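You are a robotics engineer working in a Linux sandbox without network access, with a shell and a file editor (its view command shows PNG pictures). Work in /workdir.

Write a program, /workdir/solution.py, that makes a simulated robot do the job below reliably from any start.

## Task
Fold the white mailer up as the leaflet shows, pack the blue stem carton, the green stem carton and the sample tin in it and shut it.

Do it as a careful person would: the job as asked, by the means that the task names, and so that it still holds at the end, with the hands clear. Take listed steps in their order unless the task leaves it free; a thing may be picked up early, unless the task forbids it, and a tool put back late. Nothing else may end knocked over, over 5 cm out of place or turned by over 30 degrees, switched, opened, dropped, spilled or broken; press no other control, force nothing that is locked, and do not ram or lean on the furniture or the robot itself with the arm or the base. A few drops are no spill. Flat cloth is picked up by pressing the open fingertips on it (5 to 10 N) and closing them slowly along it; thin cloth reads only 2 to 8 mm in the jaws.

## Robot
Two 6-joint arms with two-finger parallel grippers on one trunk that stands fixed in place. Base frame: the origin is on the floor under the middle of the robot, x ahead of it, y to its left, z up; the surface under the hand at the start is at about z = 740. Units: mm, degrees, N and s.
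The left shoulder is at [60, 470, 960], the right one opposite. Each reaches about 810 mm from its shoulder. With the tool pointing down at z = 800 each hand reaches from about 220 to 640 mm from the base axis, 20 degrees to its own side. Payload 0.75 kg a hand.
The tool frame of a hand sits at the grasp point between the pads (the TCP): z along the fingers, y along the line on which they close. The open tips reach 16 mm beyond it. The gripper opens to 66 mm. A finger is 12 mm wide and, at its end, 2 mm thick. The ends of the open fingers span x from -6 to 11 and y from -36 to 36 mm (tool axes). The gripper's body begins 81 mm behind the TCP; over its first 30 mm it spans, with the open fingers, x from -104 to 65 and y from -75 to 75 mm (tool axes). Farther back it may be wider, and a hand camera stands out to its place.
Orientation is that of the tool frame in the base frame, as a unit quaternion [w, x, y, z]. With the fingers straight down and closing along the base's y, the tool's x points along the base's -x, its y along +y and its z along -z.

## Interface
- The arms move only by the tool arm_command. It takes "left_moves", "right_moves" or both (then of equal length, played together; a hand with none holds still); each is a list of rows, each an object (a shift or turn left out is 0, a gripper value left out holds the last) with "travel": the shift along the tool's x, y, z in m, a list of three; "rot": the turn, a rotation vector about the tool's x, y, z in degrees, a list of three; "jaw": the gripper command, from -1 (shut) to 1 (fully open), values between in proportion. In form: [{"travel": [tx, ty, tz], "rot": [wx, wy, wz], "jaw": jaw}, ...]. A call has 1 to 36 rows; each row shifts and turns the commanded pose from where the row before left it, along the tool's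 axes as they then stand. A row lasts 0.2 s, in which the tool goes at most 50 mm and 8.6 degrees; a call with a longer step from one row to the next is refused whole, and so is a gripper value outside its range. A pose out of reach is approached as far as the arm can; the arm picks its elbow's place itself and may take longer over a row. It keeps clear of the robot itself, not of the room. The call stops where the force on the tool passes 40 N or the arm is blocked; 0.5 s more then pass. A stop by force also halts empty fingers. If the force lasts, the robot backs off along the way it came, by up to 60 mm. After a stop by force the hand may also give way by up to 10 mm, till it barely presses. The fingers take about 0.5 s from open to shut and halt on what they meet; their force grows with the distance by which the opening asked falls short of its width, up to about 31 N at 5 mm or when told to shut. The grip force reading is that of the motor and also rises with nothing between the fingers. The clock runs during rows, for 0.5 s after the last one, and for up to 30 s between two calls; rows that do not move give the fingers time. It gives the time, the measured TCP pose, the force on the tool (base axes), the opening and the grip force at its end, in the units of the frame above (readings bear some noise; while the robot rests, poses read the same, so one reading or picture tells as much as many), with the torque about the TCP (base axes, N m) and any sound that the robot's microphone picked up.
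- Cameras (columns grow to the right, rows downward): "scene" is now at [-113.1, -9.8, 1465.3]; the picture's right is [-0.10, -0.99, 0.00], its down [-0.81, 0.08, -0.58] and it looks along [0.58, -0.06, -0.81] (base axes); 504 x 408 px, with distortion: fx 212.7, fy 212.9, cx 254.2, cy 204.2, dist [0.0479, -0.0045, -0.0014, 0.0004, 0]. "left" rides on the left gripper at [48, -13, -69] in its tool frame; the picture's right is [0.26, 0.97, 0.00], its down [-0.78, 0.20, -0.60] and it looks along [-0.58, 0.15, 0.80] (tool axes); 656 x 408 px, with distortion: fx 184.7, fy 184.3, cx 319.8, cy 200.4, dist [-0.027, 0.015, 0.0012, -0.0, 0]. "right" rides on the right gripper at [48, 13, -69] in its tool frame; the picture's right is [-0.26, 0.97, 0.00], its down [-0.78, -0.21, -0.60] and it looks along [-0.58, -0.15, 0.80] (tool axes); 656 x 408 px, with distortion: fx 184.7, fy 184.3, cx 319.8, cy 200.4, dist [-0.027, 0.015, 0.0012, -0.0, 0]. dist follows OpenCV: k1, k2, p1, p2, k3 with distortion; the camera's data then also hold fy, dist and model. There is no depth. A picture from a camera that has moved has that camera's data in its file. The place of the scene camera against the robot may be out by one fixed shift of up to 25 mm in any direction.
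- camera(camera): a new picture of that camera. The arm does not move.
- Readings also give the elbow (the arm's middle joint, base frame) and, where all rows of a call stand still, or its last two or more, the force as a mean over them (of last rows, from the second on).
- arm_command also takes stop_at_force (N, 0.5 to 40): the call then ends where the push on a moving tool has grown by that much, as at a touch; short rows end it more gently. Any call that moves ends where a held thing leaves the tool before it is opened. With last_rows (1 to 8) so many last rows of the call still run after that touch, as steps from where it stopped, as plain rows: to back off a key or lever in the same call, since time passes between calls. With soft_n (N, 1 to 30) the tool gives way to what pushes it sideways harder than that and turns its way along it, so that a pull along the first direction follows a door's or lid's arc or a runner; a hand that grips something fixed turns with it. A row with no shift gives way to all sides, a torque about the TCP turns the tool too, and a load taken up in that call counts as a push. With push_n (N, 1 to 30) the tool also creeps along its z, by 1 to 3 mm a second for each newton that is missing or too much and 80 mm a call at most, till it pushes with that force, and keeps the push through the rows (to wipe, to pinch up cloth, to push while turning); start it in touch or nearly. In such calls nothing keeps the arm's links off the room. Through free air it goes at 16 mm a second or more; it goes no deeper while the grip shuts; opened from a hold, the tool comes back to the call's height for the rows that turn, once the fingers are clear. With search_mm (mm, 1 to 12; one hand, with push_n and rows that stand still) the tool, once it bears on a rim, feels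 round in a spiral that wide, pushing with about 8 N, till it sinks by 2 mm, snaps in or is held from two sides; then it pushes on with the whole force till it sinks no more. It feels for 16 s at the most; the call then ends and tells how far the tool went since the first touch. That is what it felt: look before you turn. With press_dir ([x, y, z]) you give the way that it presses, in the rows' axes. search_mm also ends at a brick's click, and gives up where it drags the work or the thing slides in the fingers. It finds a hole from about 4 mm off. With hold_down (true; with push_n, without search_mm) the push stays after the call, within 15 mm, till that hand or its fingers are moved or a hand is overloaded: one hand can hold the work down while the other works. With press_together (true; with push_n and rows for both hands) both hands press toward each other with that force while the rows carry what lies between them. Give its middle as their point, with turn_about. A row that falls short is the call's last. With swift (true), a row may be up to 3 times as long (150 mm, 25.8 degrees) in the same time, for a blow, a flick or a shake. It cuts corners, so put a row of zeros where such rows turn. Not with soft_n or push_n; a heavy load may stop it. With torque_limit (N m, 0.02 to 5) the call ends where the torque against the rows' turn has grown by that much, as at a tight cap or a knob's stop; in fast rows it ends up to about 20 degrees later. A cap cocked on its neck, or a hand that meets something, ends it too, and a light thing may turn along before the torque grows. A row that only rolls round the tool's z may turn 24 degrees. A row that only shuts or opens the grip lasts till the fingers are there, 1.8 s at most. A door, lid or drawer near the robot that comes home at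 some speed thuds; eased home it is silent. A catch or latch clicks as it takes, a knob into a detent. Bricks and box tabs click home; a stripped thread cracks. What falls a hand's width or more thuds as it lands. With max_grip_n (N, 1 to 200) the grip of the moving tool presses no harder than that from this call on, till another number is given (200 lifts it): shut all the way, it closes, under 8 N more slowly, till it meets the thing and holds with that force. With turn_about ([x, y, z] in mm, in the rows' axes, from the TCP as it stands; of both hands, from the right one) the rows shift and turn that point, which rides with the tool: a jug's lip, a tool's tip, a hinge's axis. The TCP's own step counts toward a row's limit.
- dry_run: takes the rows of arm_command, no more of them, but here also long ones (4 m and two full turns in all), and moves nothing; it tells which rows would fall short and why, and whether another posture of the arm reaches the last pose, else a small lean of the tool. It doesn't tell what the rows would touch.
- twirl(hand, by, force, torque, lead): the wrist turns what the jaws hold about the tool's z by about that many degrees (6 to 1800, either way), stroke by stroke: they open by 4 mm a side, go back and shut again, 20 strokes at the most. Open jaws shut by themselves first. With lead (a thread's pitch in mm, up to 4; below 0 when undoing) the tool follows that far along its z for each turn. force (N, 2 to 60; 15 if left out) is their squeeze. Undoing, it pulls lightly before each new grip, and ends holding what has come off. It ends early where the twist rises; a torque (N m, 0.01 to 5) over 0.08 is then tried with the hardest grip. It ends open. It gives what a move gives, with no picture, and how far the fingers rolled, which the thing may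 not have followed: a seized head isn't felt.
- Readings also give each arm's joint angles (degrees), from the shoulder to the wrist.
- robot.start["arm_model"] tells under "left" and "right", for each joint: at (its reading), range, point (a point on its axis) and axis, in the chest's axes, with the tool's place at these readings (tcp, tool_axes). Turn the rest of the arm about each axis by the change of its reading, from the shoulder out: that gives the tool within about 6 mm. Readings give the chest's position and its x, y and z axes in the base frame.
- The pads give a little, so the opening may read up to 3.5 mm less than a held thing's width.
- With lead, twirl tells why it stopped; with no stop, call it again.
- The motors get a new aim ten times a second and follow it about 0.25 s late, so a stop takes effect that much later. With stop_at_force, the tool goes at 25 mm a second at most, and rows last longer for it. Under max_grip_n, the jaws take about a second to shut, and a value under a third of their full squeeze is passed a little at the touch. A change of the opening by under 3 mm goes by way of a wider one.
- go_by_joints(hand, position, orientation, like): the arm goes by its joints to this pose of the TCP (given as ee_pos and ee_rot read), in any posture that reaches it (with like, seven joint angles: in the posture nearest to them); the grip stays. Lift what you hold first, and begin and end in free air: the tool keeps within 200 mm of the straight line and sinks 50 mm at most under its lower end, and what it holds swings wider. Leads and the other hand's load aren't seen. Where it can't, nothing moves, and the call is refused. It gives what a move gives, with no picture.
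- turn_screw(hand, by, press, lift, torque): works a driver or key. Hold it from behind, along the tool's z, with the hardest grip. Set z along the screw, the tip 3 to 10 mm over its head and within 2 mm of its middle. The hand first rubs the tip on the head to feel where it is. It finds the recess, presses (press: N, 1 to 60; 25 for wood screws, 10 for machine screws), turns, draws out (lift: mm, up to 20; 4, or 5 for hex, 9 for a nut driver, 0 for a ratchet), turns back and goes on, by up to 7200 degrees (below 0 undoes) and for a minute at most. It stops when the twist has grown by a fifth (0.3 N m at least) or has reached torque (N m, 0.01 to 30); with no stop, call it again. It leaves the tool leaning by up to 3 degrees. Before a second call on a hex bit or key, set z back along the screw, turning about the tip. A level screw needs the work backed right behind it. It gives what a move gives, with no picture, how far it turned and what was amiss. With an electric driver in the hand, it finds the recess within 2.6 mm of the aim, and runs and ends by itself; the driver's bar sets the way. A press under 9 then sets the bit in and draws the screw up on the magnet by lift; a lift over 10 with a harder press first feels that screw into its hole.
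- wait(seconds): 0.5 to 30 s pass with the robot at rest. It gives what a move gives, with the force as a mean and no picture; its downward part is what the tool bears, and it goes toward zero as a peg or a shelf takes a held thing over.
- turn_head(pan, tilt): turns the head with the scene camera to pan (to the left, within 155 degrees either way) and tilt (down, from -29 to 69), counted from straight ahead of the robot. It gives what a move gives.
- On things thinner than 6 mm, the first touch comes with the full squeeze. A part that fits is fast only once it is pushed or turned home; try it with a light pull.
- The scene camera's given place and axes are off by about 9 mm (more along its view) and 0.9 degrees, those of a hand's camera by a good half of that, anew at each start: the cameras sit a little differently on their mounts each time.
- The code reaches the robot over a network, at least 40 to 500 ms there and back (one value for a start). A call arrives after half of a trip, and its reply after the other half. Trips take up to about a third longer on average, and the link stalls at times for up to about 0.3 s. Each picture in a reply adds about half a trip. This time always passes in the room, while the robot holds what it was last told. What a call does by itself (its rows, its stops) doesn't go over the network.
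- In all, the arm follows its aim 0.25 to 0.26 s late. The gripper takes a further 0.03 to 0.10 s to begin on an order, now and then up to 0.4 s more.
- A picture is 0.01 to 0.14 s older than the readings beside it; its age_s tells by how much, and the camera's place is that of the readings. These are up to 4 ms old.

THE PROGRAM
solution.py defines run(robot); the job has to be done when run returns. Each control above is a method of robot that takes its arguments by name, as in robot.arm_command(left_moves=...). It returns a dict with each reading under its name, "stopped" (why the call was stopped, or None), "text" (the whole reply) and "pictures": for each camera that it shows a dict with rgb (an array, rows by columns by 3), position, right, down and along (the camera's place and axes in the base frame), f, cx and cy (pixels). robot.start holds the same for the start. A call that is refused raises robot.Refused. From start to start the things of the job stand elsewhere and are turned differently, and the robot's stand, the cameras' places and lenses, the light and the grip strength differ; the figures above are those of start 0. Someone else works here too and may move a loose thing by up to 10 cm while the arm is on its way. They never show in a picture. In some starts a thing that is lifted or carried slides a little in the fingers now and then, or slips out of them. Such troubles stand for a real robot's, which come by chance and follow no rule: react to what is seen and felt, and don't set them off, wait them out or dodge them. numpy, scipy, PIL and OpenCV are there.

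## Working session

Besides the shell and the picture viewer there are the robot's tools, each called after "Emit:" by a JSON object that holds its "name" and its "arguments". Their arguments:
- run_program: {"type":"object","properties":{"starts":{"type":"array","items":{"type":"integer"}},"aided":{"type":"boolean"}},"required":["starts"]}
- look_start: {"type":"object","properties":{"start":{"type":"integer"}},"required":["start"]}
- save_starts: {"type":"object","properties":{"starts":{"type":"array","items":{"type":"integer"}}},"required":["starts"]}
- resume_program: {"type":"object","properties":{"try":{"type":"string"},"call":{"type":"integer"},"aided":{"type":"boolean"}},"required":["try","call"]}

Start 0 reads:
time: 0.0
left_ee_pos: [289.8, -7.6, 995.5]
left_ee_rot: [-0.003, 0.0, 1.0, 0.007]
left_contact_force: [0.0, 0.3, 0.6]
left_torque: [0.01, 0.02, 0.0]
left_grip_width: 66.1
left_grasp_force: 0.0
left_joint angles: [64.3, 39.2, 0.0, 43.0, 0.0, 98.7, 64.2]
left_elbow: [162.1, 257.0, 1155.2]
right_ee_pos: [415.0, -388.9, 981.4]
right_ee_rot: [-0.004, -0.002, 1.0, -0.003]
right_contact_force: [-0.3, -0.6, -0.6]
right_torque: [0.03, -0.03, -0.01]
right_grip_width: 66.1
right_grasp_force: 0.1
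right_joint angles: [12.9, 3.1, 0.0, 101.4, -0.1, 76.1, 12.8]
right_elbow: [134.0, -453.0, 1255.8]
chest position: [0.0, 0.0, 960.0]
chest axes: [[1.0, 0.0, 0.0], [0.0, 1.0, 0.0], [0.0, 0.0, 1.0]]
head pan, tilt: [-5.9, 54.6]
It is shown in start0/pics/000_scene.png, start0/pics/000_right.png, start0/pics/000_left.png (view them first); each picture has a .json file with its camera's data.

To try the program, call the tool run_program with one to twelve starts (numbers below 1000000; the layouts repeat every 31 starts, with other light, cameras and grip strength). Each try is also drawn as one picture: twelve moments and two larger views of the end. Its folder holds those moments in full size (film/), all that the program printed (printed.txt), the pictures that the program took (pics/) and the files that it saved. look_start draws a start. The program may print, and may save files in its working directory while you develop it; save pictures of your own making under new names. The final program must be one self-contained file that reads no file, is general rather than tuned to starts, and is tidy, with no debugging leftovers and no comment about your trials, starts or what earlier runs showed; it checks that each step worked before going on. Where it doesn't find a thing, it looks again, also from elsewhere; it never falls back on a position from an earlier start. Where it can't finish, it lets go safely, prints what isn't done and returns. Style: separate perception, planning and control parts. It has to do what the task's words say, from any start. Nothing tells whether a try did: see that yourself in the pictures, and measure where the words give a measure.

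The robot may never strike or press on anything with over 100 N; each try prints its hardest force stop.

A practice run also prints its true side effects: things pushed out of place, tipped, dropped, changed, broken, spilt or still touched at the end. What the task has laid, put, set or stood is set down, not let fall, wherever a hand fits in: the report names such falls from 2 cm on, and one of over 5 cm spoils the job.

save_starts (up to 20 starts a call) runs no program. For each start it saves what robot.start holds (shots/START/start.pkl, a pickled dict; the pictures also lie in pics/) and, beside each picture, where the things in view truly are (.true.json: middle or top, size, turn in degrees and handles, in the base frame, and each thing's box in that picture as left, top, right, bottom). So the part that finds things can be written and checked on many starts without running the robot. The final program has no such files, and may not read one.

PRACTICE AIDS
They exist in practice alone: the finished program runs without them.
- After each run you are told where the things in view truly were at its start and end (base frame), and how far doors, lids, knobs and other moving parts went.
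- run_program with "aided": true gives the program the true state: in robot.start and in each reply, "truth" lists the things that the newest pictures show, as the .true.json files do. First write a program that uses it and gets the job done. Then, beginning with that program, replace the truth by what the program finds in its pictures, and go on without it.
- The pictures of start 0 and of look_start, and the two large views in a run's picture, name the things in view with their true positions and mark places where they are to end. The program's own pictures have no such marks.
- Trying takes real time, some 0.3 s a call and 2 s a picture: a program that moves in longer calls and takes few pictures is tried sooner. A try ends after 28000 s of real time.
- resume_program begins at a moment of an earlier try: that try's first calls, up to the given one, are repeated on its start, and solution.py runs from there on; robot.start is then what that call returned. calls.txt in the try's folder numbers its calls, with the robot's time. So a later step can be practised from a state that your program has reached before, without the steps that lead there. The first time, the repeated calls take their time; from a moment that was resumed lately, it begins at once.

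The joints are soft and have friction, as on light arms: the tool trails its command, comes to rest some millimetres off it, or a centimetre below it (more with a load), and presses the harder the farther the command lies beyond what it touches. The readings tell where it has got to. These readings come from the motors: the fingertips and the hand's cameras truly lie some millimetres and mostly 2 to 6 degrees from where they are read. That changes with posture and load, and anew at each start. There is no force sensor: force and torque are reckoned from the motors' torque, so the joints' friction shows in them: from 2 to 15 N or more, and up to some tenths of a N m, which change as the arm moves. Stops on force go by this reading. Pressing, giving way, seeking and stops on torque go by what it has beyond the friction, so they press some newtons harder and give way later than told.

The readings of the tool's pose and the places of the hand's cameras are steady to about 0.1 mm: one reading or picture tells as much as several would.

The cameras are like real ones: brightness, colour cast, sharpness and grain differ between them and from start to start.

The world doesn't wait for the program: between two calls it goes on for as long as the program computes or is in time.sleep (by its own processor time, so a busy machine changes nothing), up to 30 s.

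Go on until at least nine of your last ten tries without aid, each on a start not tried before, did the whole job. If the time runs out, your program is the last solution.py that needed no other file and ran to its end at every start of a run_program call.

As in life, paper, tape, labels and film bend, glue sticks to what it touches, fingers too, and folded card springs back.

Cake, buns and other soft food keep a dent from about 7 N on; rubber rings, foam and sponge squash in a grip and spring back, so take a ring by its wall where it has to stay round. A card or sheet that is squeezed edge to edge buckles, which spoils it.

```bash
cd /workdir; ls -laR . | head -50; cat start0/pics/*.json; nproc; free -g; python3 -V
```

```text
.:
total 16
drwxr-xr-x  4 agent agent 4096 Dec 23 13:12 .
drwxr-xr-x 22 root  root  4096 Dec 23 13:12 ..
drwxr-xr-x  2 agent agent 4096 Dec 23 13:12 pics
drwxr-xr-x  3 agent agent 4096 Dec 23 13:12 start0

./pics:
total 8
drwxr-xr-x 2 agent agent 4096 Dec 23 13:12 .
drwxr-xr-x 4 agent agent 4096 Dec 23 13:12 ..

./start0:
total 12
drwxr-xr-x 3 agent agent 4096 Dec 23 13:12 .
drwxr-xr-x 4 agent agent 4096 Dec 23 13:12 ..
drwxr-xr-x 2 agent agent 4096 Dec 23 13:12 pics

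./start0/pics:
total 1044
drwxr-xr-x 2 agent agent   4096 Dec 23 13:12 .
drwxr-xr-x 3 agent agent   4096 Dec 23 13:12 ..
-rw-r--r-- 1 agent agent    266 Jan  1  1970 000_left.json
-rw-r--r-- 1 agent agent 386424 Jan  1  1970 000_left.png
-rw-r--r-- 1 agent agent    269 Jan  1  1970 000_right.json
-rw-r--r-- 1 agent agent 356033 Jan  1  1970 000_right.png
-rw-r--r-- 1 agent agent    273 Jan  1  1970 000_scene.json
-rw-r--r-- 1 agent agent 302098 Jan  1  1970 000_scene.png
{"position": [243.3, -21.5, 1064.7], "right": [-0.254, 0.967, 0.0152], "down": [0.7796, 0.1954, 0.595], "along": [0.5725, 0.163, -0.8035], "f": 184.7, "cx": 319.8, "cy": 200.4, "fy": 184.3, "dist": [-0.027, 0.015, 0.0012, -0.0, 0], "model": "radial", "age_s": 0.049}{"position": [368.2, -375.6, 1051.4], "right": [0.2545, 0.967, -0.007], "down": [0.7818, -0.2015, 0.59], "along": [0.5692, -0.1556, -0.8073], "f": 184.7, "cx": 319.8, "cy": 200.4, "fy": 184.3, "dist": [-0.027, 0.015, 0.0012, -0.0, 0], "model": "radial", "age_s": 0.031}{"position": [-113.1, -9.8, 1465.3], "right": [-0.1036, -0.9946, 0.0], "down": [-0.8106, 0.0844, -0.5795], "along": [0.5763, -0.06, -0.815], "f": 212.7, "cx": 254.2, "cy": 204.2, "fy": 212.9, "dist": [0.0479, -0.0045, -0.0014, 0.0004, 0], "model": "radial", "age_s": 0.055}2
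               total        used        free      shared  buff/cache   available
Mem:               3           0           3           0           0           3
Swap:              0           0           0
Python 3.13.15
```

View /workdir/start0/pics/000_scene.png

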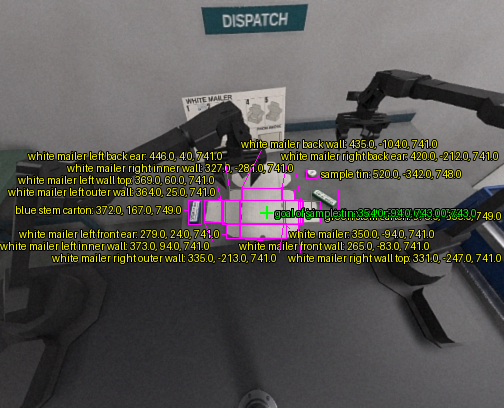

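View /workdir/start0/pics/000_right.png

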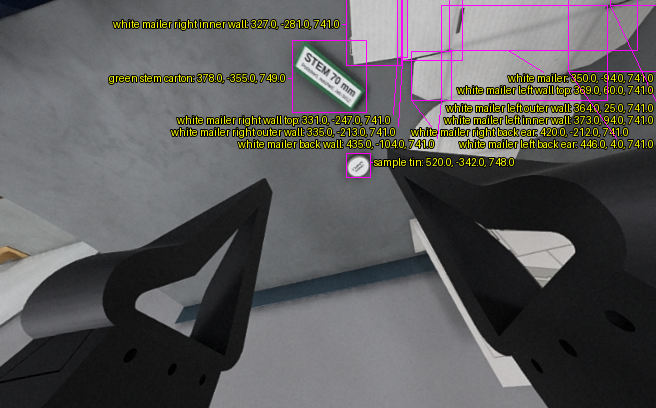

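View /workdir/start0/pics/000_left.png

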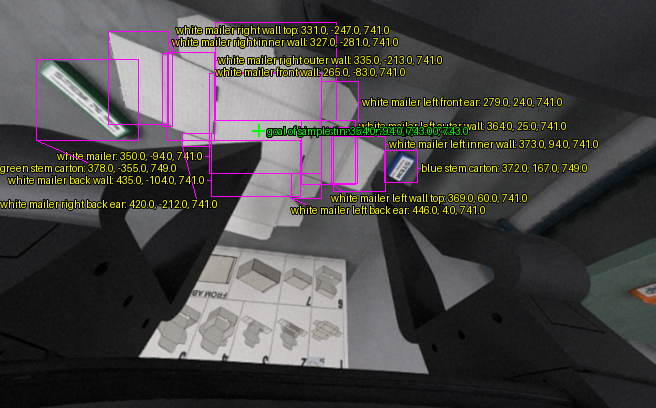

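Emit:
{"name": "save_starts", "arguments": {"starts": [0,1,2,3,4,5,6,7,8,9,10,11,12,13,14,15,16,17,18,19]}}

```text
shots/0: start.pkl, pics/000_scene.true.json, pics/000_right.true.json, pics/000_left.true.json
shots/1: start.pkl, pics/000_scene.true.json, pics/000_right.true.json, pics/000_left.true.json
shots/2: start.pkl, pics/000_scene.true.json, pics/000_right.true.json, pics/000_left.true.json
shots/3: start.pkl, pics/000_scene.true.json, pics/000_right.true.json, pics/000_left.true.json
shots/4: start.pkl, pics/000_scene.true.json, pics/000_right.true.json, pics/000_left.true.json
shots/5: start.pkl, pics/000_scene.true.json, pics/000_right.true.json, pics/000_left.true.json
shots/6: start.pkl, pics/000_scene.true.json, pics/000_right.true.json, pics/000_left.true.json
shots/7: start.pkl, pics/000_scene.true.json, pics/000_right.true.json, pics/000_left.true.json
shots/8: start.pkl, pics/000_scene.true.json, pics/000_right.true.json, pics/000_left.true.json
shots/9: start.pkl, pics/000_scene.true.json, pics/000_right.true.json, pics/000_left.true.json
shots/10: start.pkl, pics/000_scene.true.json, pics/000_right.true.json, pics/000_left.true.json
shots/11: start.pkl, pics/000_scene.true.json, pics/000_right.true.json, pics/000_left.true.json
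shots/12: start.pkl, pics/000_scene.true.json, pics/000_right.true.json, pics/000_left.true.json
shots/13: start.pkl, pics/000_scene.true.json, pics/000_right.true.json, pics/000_left.true.json
shots/14: start.pkl, pics/000_scene.true.json, pics/000_right.true.json, pics/000_left.true.json
shots/15: start.pkl, pics/000_scene.true.json, pics/000_right.true.json, pics/000_left.true.json
shots/16: start.pkl, pics/000_scene.true.json, pics/000_right.true.json, pics/000_left.true.json
shots/17: start.pkl, pics/000_scene.true.json, pics/000_right.true.json, pics/000_left.true.json
shots/18: start.pkl, pics/000_scene.true.json, pics/000_right.true.json, pics/000_left.true.json
shots/19: start.pkl, pics/000_scene.true.json, pics/000_right.true.json, pics/000_left.true.json
```

```bash
cd /workdir; ls -R shots/0; cat shots/0/pics/000_scene.true.json; echo; python3 -c "
import pickle,pprint
d=pickle.load(open('shots/0/start.pkl','rb'))
for k,v in d.items():
    if k=='pictures':
        for c,p in v.items(): print(c,{a:(b if a!='rgb' else b.shape) for a,b in p.items()})
    else: print(k, v)
"
```

```text
shots/0:
pics
start.pkl

shots/0/pics:
000_left.json
000_left.png
000_left.true.json
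000_right.json
000_right.png
000_right.true.json
000_scene.json
000_scene.png
000_scene.true.json
{"time_s": 0.0, "things": [{"name": "white mailer", "centre": [350.0, -94.0, 741.0], "size": [176.0, 108.0, 3.0], "yaw": -97.0, "tilt": 0, "foot_top_z": [740.0, 743.0], "box": [239, 200, 285, 224]}, {"name": "blue stem carton", "centre": [372.0, 167.0, 749.0], "size": [100.0, 34.0, 18.0], "yaw": -6.0, "tilt": 0, "foot_top_z": [740.0, 758.0], "box": [188, 200, 201, 224]}, {"name": "white mailer inside", "top": [354.0, -94.0, 743.0], "size": [132.0, 81.0], "yaw": -97.0}, {"name": "green stem carton", "centre": [378.0, -355.0, 749.0], "size": [100.0, 34.0, 18.0], "yaw": 40.0, "tilt": 0, "foot_top_z": [740.0, 758.0], "box": [311, 189, 338, 209]}, {"name": "sample tin", "centre": [520.0, -342.0, 748.0], "size": [41.0, 41.0, 17.0], "yaw": -61.0, "tilt": 0, "foot_top_z": [740.0, 757.0], "box": [306, 169, 317, 178]}, {"name": "white mailer left front ear", "centre": [279.0, 24.0, 741.0], "handles": [[285.0, 42.0, 741.0]], "moves": "turns", "axis": [0.99, -0.12, 0.0], "pivot": [274.0, 1.0, 741.0], "now": -0.0, "shut_open": [90.0, 0.0], "box": [226, 224, 240, 238]}, {"name": "white mailer front wall", "centre": [265.0, -83.0, 741.0], "moves": "turns", "axis": [0.12, 0.99, 0.0], "pivot": [296.0, -87.0, 741.0], "now": 0.0, "shut_open": [90.0, 0.0], "box": [239, 223, 286, 238]}, {"name": "white mailer left outer wall", "centre": [364.0, 25.0, 741.0], "moves": "turns", "axis": [0.99, -0.12, 0.0], "pivot": [360.0, -6.0, 741.0], "now": -0.0, "shut_open": [90.0, 0.0], "box": [222, 200, 240, 224]}, {"name": "white mailer left wall top", "centre": [369.0, 60.0, 741.0], "moves": "turns", "axis": [0.99, -0.12, 0.0], "pivot": [368.0, 57.0, 741.0], "now": 0.0, "shut_open": [90.0, 0.0], "box": [221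, 200, 225, 222]}, {"name": "white mailer right inner wall", "centre": [327.0, -281.0, 741.0], "handles": [[324.0, -305.0, 741.0]], "moves": "turns", "axis": [-0.99, 0.12, 0.0], "pivot": [331.0, -251.0, 741.0], "now": 0.0, "shut_open": [90.0, 0.0], "box": [300, 201, 320, 223]}, {"name": "white mailer left inner wall", "centre": [373.0, 94.0, 741.0], "handles": [[375.0, 117.0, 741.0]], "moves": "turns", "axis": [0.99, -0.12, 0.0], "pivot": [369.0, 63.0, 741.0], "now": 0.0, "shut_open": [90.0, 0.0], "box": [204, 200, 223, 222]}, {"name": "white mailer right wall top", "centre": [331.0, -247.0, 741.0], "moves": "turns", "axis": [-0.99, 0.12, 0.0], "pivot": [331.0, -244.0, 741.0], "now": 0.0, "shut_open": [90.0, 0.0], "box": [298, 201, 303, 223]}, {"name": "white mailer right back ear", "centre": [420.0, -212.0, 741.0], "handles": [[414.0, -229.0, 741.0]], "moves": "turns", "axis": [-0.99, 0.12, 0.0], "pivot": [425.0, -188.0, 741.0], "now": 0.0, "shut_open": [90.0, 0.0], "box": [281, 189, 294, 200]}, {"name": "white mailer left back ear", "centre": [446.0, 4.0, 741.0], "handles": [[445.0, 23.0, 741.0]], "moves": "turns", "axis": [0.99, -0.12, 0.0], "pivot": [446.0, -20.0, 741.0], "now": 0.0, "shut_open": [90.0, 0.0], "box": [229, 189, 242, 200]}, {"name": "white mailer right outer wall", "centre": [335.0, -213.0, 741.0], "moves": "turns", "axis": [-0.99, 0.12, 0.0], "pivot": [339.0, -181.0, 741.0], "now": -0.0, "shut_open": [90.0, 0.0], "box": [283, 200, 302, 224]}, {"name": "white mailer back wall", "centre": [435.0, -104.0, 741.0], "moves": "turns", "axis": [-0.12, -0.99, 0.0], "pivot": [403.0, -100.0, 741.0], "now": -0.0, "shut_open": [90.0, 0.0], "box": [241, 188, 282, 200]}]}
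stopped None
text time: 0.0
left_ee_pos: [289.8, -7.6, 995.5]
left_ee_rot: [-0.003, 0.0, 1.0, 0.007]
left_contact_force: [0.0, 0.3, 0.6]
left_torque: [0.01, 0.02, 0.0]
left_grip_width: 66.1
left_grasp_force: 0.0
left_joint angles: [64.3, 39.2, 0.0, 43.0, 0.0, 98.7, 64.2]
left_elbow: [162.1, 257.0, 1155.2]
right_ee_pos: [415.0, -388.9, 981.4]
right_ee_rot: [-0.004, -0.002, 1.0, -0.003]
right_contact_force: [-0.3, -0.6, -0.6]
right_torque: [0.03, -0.03, -0.01]
right_grip_width: 66.1
right_grasp_force: 0.1
right_joint angles: [12.9, 3.1, 0.0, 101.4, -0.1, 76.1, 12.8]
right_elbow: [134.0, -453.0, 1255.8]
chest position: [0.0, 0.0, 960.0]
chest axes: [[1.0, 0.0, 0.0], [0.0, 1.0, 0.0], [0.0, 0.0, 1.0]]
head pan, tilt: [-5.9, 54.6]
time 0.0
left_ee_pos [289.8, -7.6, 995.5]
left_ee_rot [-0.003, 0.0, 1.0, 0.007]
left_contact_force [0.0, 0.3, 0.6]
left_torque [0.01, 0.02, 0.0]
left_grip_width 66.1
left_grasp_force 0.0
left_joint angles [64.3, 39.2, 0.0, 43.0, 0.0, 98.7, 64.2]
left_elbow [162.1, 257.0, 1155.2]
right_ee_pos [415.0, -388.9, 981.4]
right_ee_rot [-0.004, -0.002, 1.0, -0.003]
right_contact_force [-0.3, -0.6, -0.6]
right_torque [0.03, -0.03, -0.01]
right_grip_width 66.1
right_grasp_force 0.1
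right_joint angles [12.9, 3.1, 0.0, 101.4, -0.1, 76.1, 12.8]
right_elbow [134.0, -453.0, 1255.8]
chest position [0.0, 0.0, 960.0]
chest axes [[1.0, 0.0, 0.0], [0.0, 1.0, 0.0], [0.0, 0.0, 1.0]]
head pan, tilt [-5.9, 54.6]
scene {'position': array([-113.1,   -9.8, 1465.3]), 'right': array([-0.1036, -0.9946,  0.    ]), 'down': array([-0.8106,  0.0844, -0.5795]), 'along': array([ 0.5763, -0.06  , -0.815 ]), 'f': 212.7, 'cx': 254.2, 'cy': 204.2, 'fy': 212.9, 'dist': array([ 0.0479, -0.0045, -0.0014,  0.0004,  0.    ]), 'model': 'radial', 'age_s': 0.055, 'rgb': (408, 504, 3)}
right {'position': array([ 368.2, -375.6, 1051.4]), 'right': array([ 0.2545,  0.967 , -0.007 ]), 'down': array([ 0.7818, -0.2015,  0.59  ]), 'along': array([ 0.5692, -0.1556, -0.8073]), 'f': 184.7, 'cx': 319.8, 'cy': 200.4, 'fy': 184.3, 'dist': array([-0.027 ,  0.015 ,  0.0012, -0.    ,  0.    ]), 'model': 'radial', 'age_s': 0.031, 'rgb': (408, 656, 3)}
left {'position': array([ 243.3,  -21.5, 1064.7]), 'right': array([-0.254 ,  0.967 ,  0.0152]), 'down': array([0.7796, 0.1954, 0.595 ]), 'along': array([ 0.5725,  0.163 , -0.8035]), 'f': 184.7, 'cx': 319.8, 'cy': 200.4, 'fy': 184.3, 'dist': array([-0.027 ,  0.015 ,  0.0012, -0.    ,  0.    ]), 'model': 'radial', 'age_s': 0.049, 'rgb': (408, 656, 3)}
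arm_model {'left': {'at': [64.31, 39.25, 0.0, 42.97, -0.03, 98.68, 64.25], 'range': [[-175.0, 175.0], [-104.0, 70.0], [0.0, 0.0], [2.0, 178.0], [-175.0, 175.0], [-105.0, 126.0], [-175.0, 175.0]], 'point': [[60.0, 470.0, -48.0], [60.0, 470.0, 0.0], [60.0, 470.0, 0.0], [162.3, 257.4, 194.6], [248.1, 78.8, 221.7], [291.1, -10.5, 235.2], [290.4, -9.0, 130.5]], 'axis': [[0.0, 0.0, -1.0], [0.9012, 0.4334, 0.0], [0.0, 0.0, 0.0], [0.9012, 0.4334, 0.0], [-0.4294, 0.8929, -0.1353], [0.9012, 0.4335, 0.0006], [0.0063, -0.0143, 0.9999]], 'slides': [False, False, False, False, False, False, False], 'tcp': [289.9, -7.6, 35.5], 'tool_axes': [[-1.0, 0.0003, 0.0055], [0.0003, 0.9999, 0.0143], [-0.0055, 0.0143, -0.9999]]}, 'right': {'at': [12.94, 3.12, 0.0, 101.38, -0.13, 76.13, 12.75], 'range': [[-175.0, 175.0], [-104.0, 70.0], [0.0, 0.0], [2.0, 178.0], [-175.0, 175.0], [-105.0, 126.0], [-175.0, 175.0]], 'point': [[60.0, -470.0, -48.1], [60.0, -470.0, 0.0], [60.0, -470.0, 0.0], [133.9, -453.0, 296.3], [322.6, -409.7, 246.2], [416.9, -388.0, 221.2], [415.9, -388.5, 116.5]], 'axis': [[0.0, 0.0, 1.0], [-0.2239, 0.9746, 0.0], [0.0, 0.0, 0.0], [-0.2239, 0.9746, 0.0], [0.9436, 0.2168, -0.2503], [-0.2245, 0.9745, -0.0022], [-0.0101, -0.0046, -0.9999]], 'slides': [False, False, False, False, False, False, False], 'tcp': [415.0, -388.9, 21.5], 'tool_axes': [[-1.0, -0.003, 0.0094], [-0.003, 1.0, -0.0046], [-0.0094, -0.0046, -0.9999]]}}
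```

Emit:
{"name": "save_starts", "arguments": {"starts": [20,21,22,23,24,25,26,27,28,29,30]}}

```text
shots/20: start.pkl, pics/000_scene.true.json, pics/000_right.true.json, pics/000_left.true.json
shots/21: start.pkl, pics/000_scene.true.json, pics/000_right.true.json, pics/000_left.true.json
shots/22: start.pkl, pics/000_scene.true.json, pics/000_right.true.json, pics/000_left.true.json
shots/23: start.pkl, pics/000_scene.true.json, pics/000_right.true.json, pics/000_left.true.json
shots/24: start.pkl, pics/000_scene.true.json, pics/000_right.true.json, pics/000_left.true.json
shots/25: start.pkl, pics/000_scene.true.json, pics/000_right.true.json, pics/000_left.true.json
shots/26: start.pkl, pics/000_scene.true.json, pics/000_right.true.json, pics/000_left.true.json
shots/27: start.pkl, pics/000_scene.true.json, pics/000_right.true.json, pics/000_left.true.json
shots/28: start.pkl, pics/000_scene.true.json, pics/000_right.true.json, pics/000_left.true.json
shots/29: start.pkl, pics/000_scene.true.json, pics/000_right.true.json, pics/000_left.true.json
shots/30: start.pkl, pics/000_scene.true.json, pics/000_right.true.json, pics/000_left.true.json
```

```bash
cd /workdir; cat > summ.py <<'E'
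import json,pickle
for s in range(31):
    T={}
    for c in ['scene','left','right']:
        for t in json.load(open(f'shots/{s}/pics/000_{c}.true.json'))['things']: T[t['name']]=t
    d=pickle.load(open(f'shots/{s}/start.pkl','rb'))
    print(s,'L',d['left_ee_pos'],'R',d['right_ee_pos'],d['head pan, tilt'],d['chest position'],d['arm_model']['left']['point'][0],d['arm_model']['right']['point'][0], d['pictures']['scene']['position'],d['pictures']['scene']['f'])
    for n,t in T.items():
        if 'moves' not in t: print('    ',n,t.get('centre',t.get('top')),t['size'],t['yaw'])
    print('    ',len(T))
E
python3 summ.py
```

```text
0 L [289.8, -7.6, 995.5] R [415.0, -388.9, 981.4] [-5.9, 54.6] [0.0, 0.0, 960.0] [60.0, 470.0, -48.0] [60.0, -470.0, -48.1] [-113.1   -9.8 1465.3] 212.7
     white mailer [350.0, -94.0, 741.0] [176.0, 108.0, 3.0] -97.0
     blue stem carton [372.0, 167.0, 749.0] [100.0, 34.0, 18.0] -6.0
     white mailer inside [354.0, -94.0, 743.0] [132.0, 81.0] -97.0
     green stem carton [378.0, -355.0, 749.0] [100.0, 34.0, 18.0] 40.0
     sample tin [520.0, -342.0, 748.0] [41.0, 41.0, 17.0] -61.0
     16
1 L [286.7, -37.9, 943.5] R [267.2, -355.3, 971.5] [-21.8, 56.7] [0.1, 0.0, 960.1] [60.0, 470.0, -48.1] [60.0, -470.0, -48.0] [-122.6  -33.9 1461.9] 196.3
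     white mailer [319.0, -144.0, 741.0] [176.0, 108.0, 3.0] -98.0
     blue stem carton [356.0, 150.0, 749.0] [100.0, 34.0, 18.0] 15.0
     white mailer inside [322.0, -144.0, 743.0] [132.0, 81.0] -98.0
     green stem carton [297.0, -434.0, 749.0] [100.0, 34.0, 18.0] -9.0
     sample tin [468.0, -373.0, 748.0] [41.0, 41.0, 17.0] -92.0
     16
2 L [288.8, 28.4, 1045.8] R [311.2, -375.2, 1057.0] [-23.3, 58.0] [0.1, 0.0, 960.0] [60.0, 470.0, -48.1] [60.0, -470.0, -48.0] [-125.3  -35.2 1459.9] 214.0
     white mailer [387.0, -107.0, 741.0] [176.0, 108.0, 3.0] -127.0
     blue stem carton [357.0, 125.0, 749.0] [100.0, 34.0, 18.0] -9.0
     white mailer inside [390.0, -110.0, 743.0] [132.0, 81.0] -127.0
     green stem carton [336.0, -411.0, 749.0] [100.0, 34.0, 18.0] -7.0
     sample tin [364.0, -324.0, 748.0] [41.0, 41.0, 17.0] -118.0
     16
3 L [289.8, -2.7, 1008.2] R [378.9, -358.5, 1043.9] [-6.5, 63.8] [0.1, 0.2, 959.9] [60.0, 470.0, -48.0] [60.0, -470.0, -48.0] [-128.6   -8.9 1451.4] 241.7
     white mailer [386.0, -112.0, 741.0] [176.0, 108.0, 3.0] -122.0
     blue stem carton [370.0, 134.0, 749.0] [100.0, 34.0, 18.0] 9.0
     white mailer inside [389.0, -114.0, 743.0] [132.0, 81.0] -122.0
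     green stem carton [403.0, -448.0, 749.0] [100.0, 34.0, 18.0] -3.0
     sample tin [481.0, -391.0, 748.0] [41.0, 41.0, 17.0] -89.0
     16
4 L [290.4, -8.1, 1043.3] R [315.1, -403.2, 1022.6] [-17.0, 55.4] [-0.1, -0.0, 960.2] [60.0, 470.0, -48.1] [60.0, -470.0, -48.0] [-117.8  -27.1 1464.1] 252.3
     white mailer [416.0, -152.0, 741.0] [176.0, 108.0, 3.0] -109.0
     blue stem carton [469.0, 131.0, 749.0] [100.0, 34.0, 18.0] -5.0
     white mailer inside [420.0, -153.0, 743.0] [132.0, 81.0] -109.0
     green stem carton [305.0, -432.0, 749.0] [100.0, 34.0, 18.0] -14.0
     sample tin [458.0, -416.0, 748.0] [41.0, 41.0, 17.0] -98.0
     16
5 L [353.3, 25.0, 1011.5] R [428.6, -367.3, 1029.9] [-11.2, 48.1] [0.1, 0.1, 959.9] [60.0, 470.0, -48.0] [60.0, -470.0, -48.1] [-105.   -20.2 1476.6] 227.0
     white mailer [329.0, -128.0, 741.0] [176.0, 108.0, 3.0] -75.0
     blue stem carton [299.0, 137.0, 749.0] [100.0, 34.0, 18.0] 9.0
     white mailer inside [332.0, -127.0, 743.0] [132.0, 81.0] -75.0
     green stem carton [466.0, -430.0, 749.0] [100.0, 34.0, 18.0] -2.0
     sample tin [522.0, -264.0, 748.0] [41.0, 41.0, 17.0] -117.0
     16
6 L [290.1, 3.0, 1056.7] R [319.7, -377.9, 1010.8] [-13.3, 46.1] [-0.2, -0.1, 960.0] [60.0, 470.0, -48.1] [60.0, -470.0, -48.0] [-103.2  -24.5 1480.3] 210.0
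     white mailer [345.0, -142.0, 741.0] [176.0, 108.0, 3.0] -120.0
     blue stem carton [297.0, 92.0, 749.0] [100.0, 34.0, 18.0] -9.0
     white mailer inside [349.0, -144.0, 743.0] [132.0, 81.0] -120.0
     green stem carton [370.0, -379.0, 749.0] [100.0, 34.0, 18.0] 35.0
     sample tin [527.0, -376.0, 748.0] [41.0, 41.0, 17.0] -98.0
     16
7 L [288.8, -5.5, 944.5] R [348.0, -429.6, 1045.9] [-18.9, 60.3] [-0.1, -0.0, 960.0] [60.0, 470.0, -48.0] [60.0, -470.0, -48.1] [-126.6  -27.5 1456.3] 216.5
     white mailer [378.0, -164.0, 741.0] [176.0, 108.0, 3.0] -84.0
     blue stem carton [390.0, 145.0, 749.0] [100.0, 34.0, 18.0] 8.0
     white mailer inside [382.0, -164.0, 743.0] [132.0, 81.0] -84.0
     green stem carton [299.0, -434.0, 749.0] [100.0, 34.0, 18.0] 37.0
     sample tin [612.0, -297.0, 748.0] [41.0, 41.0, 17.0] -123.0
     16
8 L [353.8, 11.6, 971.2] R [347.6, -400.9, 1064.2] [-3.0, 55.9] [-0.1, -0.2, 960.0] [60.0, 470.0, -48.0] [60.0, -470.0, -48.1] [-114.8   -4.8 1463.2] 193.3
     white mailer [340.0, -95.0, 741.0] [176.0, 108.0, 3.0] -98.0
     blue stem carton [369.0, 170.0, 749.0] [100.0, 34.0, 18.0] 7.0
     white mailer inside [344.0, -95.0, 743.0] [132.0, 81.0] -98.0
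     green stem carton [343.0, -399.0, 749.0] [100.0, 34.0, 18.0] 9.0
     sample tin [440.0, -378.0, 748.0] [41.0, 41.0, 17.0] -60.0
     16
9 L [289.9, 9.4, 1038.0] R [389.6, -399.0, 976.8] [-8.5, 51.7] [0.1, -0.1, 960.1] [60.0, 470.0, -48.0] [60.0, -470.0, -48.1] [-109.4  -14.7 1470.1] 255.5
     white mailer [382.0, -150.0, 741.0] [176.0, 108.0, 3.0] -86.0
     blue stem carton [468.0, 126.0, 749.0] [100.0, 34.0, 18.0] -10.0
     white mailer inside [386.0, -149.0, 743.0] [132.0, 81.0] -86.0
     green stem carton [359.0, -437.0, 749.0] [100.0, 34.0, 18.0] 27.0
     sample tin [474.0, -394.0, 748.0] [41.0, 41.0, 17.0] -112.0
     16
10 L [290.0, -1.3, 1050.1] R [300.5, -336.1, 992.4] [-26.4, 49.3] [-0.0, 0.0, 959.9] [60.0, 470.0, -48.1] [60.0, -470.0, -48.0] [-115.3  -45.5 1474.4] 249.5
     white mailer [339.0, -121.0, 741.0] [176.0, 108.0, 3.0] -123.0
     blue stem carton [314.0, 95.0, 749.0] [100.0, 34.0, 18.0] -14.0
     white mailer inside [342.0, -124.0, 743.0] [132.0, 81.0] -123.0
     green stem carton [381.0, -454.0, 749.0] [100.0, 34.0, 18.0] -7.0
     sample tin [359.0, -377.0, 748.0] [41.0, 41.0, 17.0] -71.0
     16
11 L [289.1, -13.3, 944.6] R [360.6, -343.9, 1011.2] [-12.8, 60.9] [0.2, 0.1, 960.0] [60.0, 470.0, -48.0] [60.0, -470.0, -48.1] [-125.1  -18.6 1455.6] 211.9
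     white mailer [334.0, -135.0, 741.0] [176.0, 108.0, 3.0] -99.0
     blue stem carton [322.0, 172.0, 749.0] [100.0, 34.0, 18.0] -1.0
     white mailer inside [338.0, -135.0, 743.0] [132.0, 81.0] -99.0
     green stem carton [437.0, -445.0, 749.0] [100.0, 34.0, 18.0] -12.0
     sample tin [471.0, -348.0, 748.0] [41.0, 41.0, 17.0] -68.0
     16
12 L [289.6, -0.2, 945.1] R [352.8, -266.7, 968.4] [-11.3, 46.1] [-0.1, -0.1, 960.0] [60.0, 470.0, -48.0] [60.0, -470.0, -48.1] [-102.5  -20.8 1480.2] 235.0
     white mailer [351.0, -87.0, 741.0] [176.0, 108.0, 3.0] -65.0
     blue stem carton [393.0, 169.0, 749.0] [100.0, 34.0, 18.0] -14.0
     white mailer inside [354.0, -85.0, 743.0] [132.0, 81.0] -65.0
     green stem carton [367.0, -424.0, 749.0] [100.0, 34.0, 18.0] 25.0
     sample tin [579.0, -274.0, 748.0] [41.0, 41.0, 17.0] -68.0
     16
13 L [289.3, 3.6, 944.4] R [402.6, -355.7, 1048.6] [-8.1, 48.6] [-0.1, -0.1, 960.0] [60.0, 470.0, -48.0] [60.0, -470.0, -48.1] [-104.8  -14.5 1475.6] 209.5
     white mailer [340.0, -95.0, 741.0] [176.0, 108.0, 3.0] -120.0
     blue stem carton [324.0, 166.0, 749.0] [100.0, 34.0, 18.0] -5.0
     white mailer inside [343.0, -97.0, 743.0] [132.0, 81.0] -120.0
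     green stem carton [350.0, -405.0, 749.0] [100.0, 34.0, 18.0] -24.0
     sample tin [459.0, -360.0, 748.0] [41.0, 41.0, 17.0] -80.0
     16
14 L [289.0, 27.1, 1048.8] R [361.5, -317.4, 977.4] [-10.8, 45.8] [0.2, -0.1, 960.0] [60.0, 470.0, -48.0] [60.0, -470.0, -48.1] [-102.   -20.  1480.7] 223.3
     white mailer [390.0, -103.0, 741.0] [176.0, 108.0, 3.0] -97.0
     blue stem carton [433.0, 169.0, 749.0] [100.0, 34.0, 18.0] 9.0
     white mailer inside [394.0, -104.0, 743.0] [132.0, 81.0] -97.0
     green stem carton [411.0, -459.0, 749.0] [100.0, 34.0, 18.0] -29.0
     sample tin [474.0, -349.0, 748.0] [41.0, 41.0, 17.0] -98.0
     16
15 L [351.7, 38.5, 980.2] R [415.2, -369.2, 971.6] [-14.1, 44.9] [-0.2, -0.0, 959.8] [60.0, 470.0, -48.0] [60.0, -470.0, -48.1] [-102.1  -26.2 1482.5] 192.0
     white mailer [323.0, -109.0, 741.0] [176.0, 108.0, 3.0] -102.0
     blue stem carton [468.0, 114.0, 749.0] [100.0, 34.0, 18.0] -31.0
     white mailer inside [327.0, -110.0, 743.0] [132.0, 81.0] -102.0
     green stem carton [441.0, -424.0, 749.0] [100.0, 34.0, 18.0] 6.0
     sample tin [588.0, -306.0, 748.0] [41.0, 41.0, 17.0] -117.0
     16
16 L [353.9, 2.3, 984.2] R [352.4, -361.5, 1051.9] [-13.6, 52.2] [0.1, 0.0, 960.0] [60.0, 470.0, -48.1] [60.0, -470.0, -48.0] [-111.7  -23.1 1469.3] 255.2
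     white mailer [352.0, -94.0, 741.0] [176.0, 108.0, 3.0] -59.0
     blue stem carton [364.0, 141.0, 749.0] [100.0, 34.0, 18.0] 25.0
     white mailer inside [355.0, -92.0, 743.0] [132.0, 81.0] -59.0
     green stem carton [431.0, -452.0, 749.0] [100.0, 34.0, 18.0] -13.0
     sample tin [365.0, -348.0, 748.0] [41.0, 41.0, 17.0] -94.0
     16
17 L [287.3, -31.8, 943.7] R [376.4, -341.7, 1053.6] [-4.4, 61.4] [-0.0, 0.1, 960.1] [60.0, 470.0, -48.0] [60.0, -470.0, -48.1] [-124.2   -6.4 1454.7] 220.5
     white mailer [413.0, -142.0, 741.0] [176.0, 108.0, 3.0] -121.0
     blue stem carton [343.0, 133.0, 749.0] [100.0, 34.0, 18.0] 14.0
     white mailer inside [416.0, -144.0, 743.0] [132.0, 81.0] -121.0
     green stem carton [375.0, -413.0, 749.0] [100.0, 34.0, 18.0] 31.0
     sample tin [512.0, -400.0, 748.0] [41.0, 41.0, 17.0] -89.0
     16
18 L [288.9, -18.5, 969.3] R [336.2, -372.4, 1039.4] [-12.6, 47.6] [0.1, -0.1, 960.1] [60.0, 470.0, -48.0] [60.0, -470.0, -48.1] [-104.8  -22.9 1477.6] 182.1
     white mailer [336.0, -105.0, 741.0] [176.0, 108.0, 3.0] -107.0
     blue stem carton [388.0, 151.0, 749.0] [100.0, 34.0, 18.0] -23.0
     white mailer inside [340.0, -106.0, 743.0] [132.0, 81.0] -107.0
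     green stem carton [296.0, -385.0, 749.0] [100.0, 34.0, 18.0] -20.0
     sample tin [540.0, -376.0, 748.0] [41.0, 41.0, 17.0] -114.0
     16
19 L [353.9, 9.1, 1000.9] R [372.5, -468.6, 1005.6] [-16.9, 53.6] [-0.1, 0.1, 960.1] [60.0, 470.0, -48.0] [60.0, -470.0, -48.0] [-115.2  -27.9 1466.9] 195.7
     white mailer [374.0, -139.0, 741.0] [176.0, 108.0, 3.0] -104.0
     blue stem carton [320.0, 121.0, 749.0] [100.0, 34.0, 18.0] 17.0
     white mailer inside [378.0, -140.0, 743.0] [132.0, 81.0] -104.0
     green stem carton [332.0, -420.0, 749.0] [100.0, 34.0, 18.0] 33.0
     sample tin [448.0, -424.0, 748.0] [41.0, 41.0, 17.0] -60.0
     16
20 L [286.1, -42.6, 969.4] R [295.6, -385.3, 1044.7] [-13.7, 63.2] [-0.1, 0.0, 960.2] [60.0, 470.0, -48.1] [60.0, -470.0, -48.0] [-129.3  -18.9 1452.2] 239.1
     white mailer [356.0, -157.0, 741.0] [176.0, 108.0, 3.0] -98.0
     blue stem carton [471.0, 147.0, 749.0] [100.0, 34.0, 18.0] -23.0
     white mailer inside [360.0, -158.0, 743.0] [132.0, 81.0] -98.0
     green stem carton [339.0, -438.0, 749.0] [100.0, 34.0, 18.0] 26.0
     sample tin [472.0, -399.0, 748.0] [41.0, 41.0, 17.0] -89.0
     16
21 L [353.7, -6.8, 975.9] R [370.3, -361.4, 995.8] [-21.9, 55.1] [-0.0, 0.1, 960.0] [60.0, 470.0, -48.1] [60.0, -470.0, -48.0] [-120.1  -34.9 1464.5] 210.0
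     white mailer [364.0, -101.0, 741.0] [176.0, 108.0, 3.0] -72.0
     blue stem carton [482.0, 159.0, 749.0] [100.0, 34.0, 18.0] -25.0
     white mailer inside [368.0, -100.0, 743.0] [132.0, 81.0] -72.0
     green stem carton [484.0, -442.0, 749.0] [100.0, 34.0, 18.0] 30.0
     sample tin [383.0, -393.0, 748.0] [41.0, 41.0, 17.0] -77.0
     16
22 L [289.0, 12.5, 945.0] R [355.9, -375.6, 1009.9] [-26.2, 62.8] [-0.1, -0.1, 960.0] [60.0, 470.0, -48.0] [60.0, -470.0, -48.1] [-134.7  -35.6 1452.7] 194.5
     white mailer [355.0, -103.0, 741.0] [176.0, 108.0, 3.0] -72.0
     blue stem carton [442.0, 130.0, 749.0] [100.0, 34.0, 18.0] -15.0
     white mailer inside [359.0, -102.0, 743.0] [132.0, 81.0] -72.0
     green stem carton [346.0, -399.0, 749.0] [100.0, 34.0, 18.0] -12.0
     sample tin [504.0, -236.0, 748.0] [41.0, 41.0, 17.0] -71.0
     16
23 L [353.2, 21.8, 983.4] R [339.8, -408.4, 1043.5] [-18.8, 52.9] [0.1, -0.2, 960.0] [60.0, 470.0, -48.1] [60.0, -470.0, -48.0] [-115.2  -31.3 1468.2] 204.2
     white mailer [352.0, -87.0, 741.0] [176.0, 108.0, 3.0] -74.0
     blue stem carton [415.0, 159.0, 749.0] [100.0, 34.0, 18.0] 18.0
     white mailer inside [356.0, -85.0, 743.0] [132.0, 81.0] -74.0
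     green stem carton [301.0, -370.0, 749.0] [100.0, 34.0, 18.0] 19.0
     sample tin [448.0, -428.0, 748.0] [41.0, 41.0, 17.0] -70.0
     16
24 L [353.9, 16.4, 1022.4] R [362.9, -318.5, 1074.4] [-7.5, 57.4] [0.1, -0.0, 960.0] [60.0, 470.0, -48.1] [60.0, -470.0, -48.0] [-117.9  -11.7 1460.7] 209.3
     white mailer [332.0, -147.0, 741.0] [176.0, 108.0, 3.0] -85.0
     blue stem carton [428.0, 167.0, 749.0] [100.0, 34.0, 18.0] 5.0
     white mailer inside [336.0, -146.0, 743.0] [132.0, 81.0] -85.0
     green stem carton [422.0, -421.0, 749.0] [100.0, 34.0, 18.0] 3.0
     sample tin [587.0, -321.0, 748.0] [41.0, 41.0, 17.0] -111.0
     16
25 L [288.0, -26.7, 944.2] R [322.8, -311.7, 1017.4] [-13.9, 47.9] [-0.0, 0.1, 960.0] [60.0, 470.0, -48.1] [60.0, -470.0, -48.0] [-105.9  -24.9 1476.9] 201.3
     white mailer [342.0, -164.0, 741.0] [176.0, 108.0, 3.0] -62.0
     blue stem carton [423.0, 106.0, 749.0] [100.0, 34.0, 18.0] 28.0
     white mailer inside [345.0, -162.0, 743.0] [132.0, 81.0] -62.0
     green stem carton [316.0, -405.0, 749.0] [100.0, 34.0, 18.0] 17.0
     sample tin [541.0, -327.0, 748.0] [41.0, 41.0, 17.0] -107.0
     16
26 L [288.6, 31.8, 1071.2] R [349.5, -331.7, 1043.1] [-9.6, 47.2] [-0.0, 0.0, 960.0] [60.0, 470.0, -48.1] [60.0, -470.0, -48.0] [-103.3  -17.4 1478.3] 202.3
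     white mailer [409.0, -123.0, 741.0] [176.0, 108.0, 3.0] -114.0
     blue stem carton [401.0, 156.0, 749.0] [100.0, 34.0, 18.0] 1.0
     white mailer inside [413.0, -124.0, 743.0] [132.0, 81.0] -114.0
     green stem carton [354.0, -388.0, 749.0] [100.0, 34.0, 18.0] -6.0
     sample tin [459.0, -354.0, 748.0] [41.0, 41.0, 17.0] -70.0
     16
27 L [288.6, -19.6, 944.7] R [328.9, -393.8, 1009.0] [-24.6, 50.1] [0.1, 0.1, 960.1] [60.0, 470.0, -48.0] [60.0, -470.0, -48.0] [-115.1  -42.1 1472.9] 225.7
     white mailer [418.0, -148.0, 741.0] [176.0, 108.0, 3.0] -112.0
     blue stem carton [479.0, 125.0, 749.0] [100.0, 34.0, 18.0] -13.0
     white mailer inside [422.0, -150.0, 743.0] [132.0, 81.0] -112.0
     green stem carton [441.0, -437.0, 749.0] [100.0, 34.0, 18.0] -19.0
     sample tin [460.0, -345.0, 748.0] [41.0, 41.0, 17.0] -77.0
     16
28 L [290.0, 10.0, 1058.5] R [377.5, -461.7, 1033.0] [-18.9, 57.8] [-0.1, -0.1, 960.0] [60.0, 470.0, -48.1] [60.0, -470.0, -48.0] [-122.6  -28.9 1460.2] 243.3
     white mailer [326.0, -109.0, 741.0] [176.0, 108.0, 3.0] -77.0
     blue stem carton [393.0, 150.0, 749.0] [100.0, 34.0, 18.0] 10.0
     white mailer inside [330.0, -108.0, 743.0] [132.0, 81.0] -77.0
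     green stem carton [352.0, -420.0, 749.0] [100.0, 34.0, 18.0] -23.0
     sample tin [544.0, -374.0, 748.0] [41.0, 41.0, 17.0] -86.0
     16
29 L [289.3, 23.2, 1063.8] R [421.0, -357.0, 1015.2] [-22.7, 44.2] [0.1, 0.0, 959.9] [60.0, 470.0, -48.1] [60.0, -470.0, -48.0] [-106.4  -42.  1483.8] 191.4
     white mailer [421.0, -124.0, 741.0] [176.0, 108.0, 3.0] -115.0
     blue stem carton [362.0, 161.0, 749.0] [100.0, 34.0, 18.0] -19.0
     white mailer inside [424.0, -125.0, 743.0] [132.0, 81.0] -115.0
     green stem carton [465.0, -439.0, 749.0] [100.0, 34.0, 18.0] -18.0
     sample tin [435.0, -350.0, 748.0] [41.0, 41.0, 17.0] -122.0
     16
30 L [289.3, -17.7, 973.2] R [351.5, -390.4, 988.3] [-20.9, 60.9] [0.0, -0.1, 960.0] [60.0, 470.0, -48.0] [60.0, -470.0, -48.1] [-128.6  -30.  1455.6] 183.8
     white mailer [384.0, -99.0, 741.0] [176.0, 108.0, 3.0] -102.0
     blue stem carton [316.0, 154.0, 749.0] [100.0, 34.0, 18.0] -11.0
     white mailer inside [388.0, -100.0, 743.0] [132.0, 81.0] -102.0
     green stem carton [457.0, -444.0, 749.0] [100.0, 34.0, 18.0] 18.0
     sample tin [478.0, -352.0, 748.0] [41.0, 41.0, 17.0] -120.0
     16
```

```bash
cd /workdir; python3 -c "
from PIL import Image
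W=Image.new('RGB',(504*4,408*3))
for s in range(12):
    W.paste(Image.open(f'shots/{s}/pics/000_scene.png'),((s%4)*504,(s//4)*408))
W.save('pics/m.png')
"; pip list 2>/dev/null
```

```text
(no output)
```

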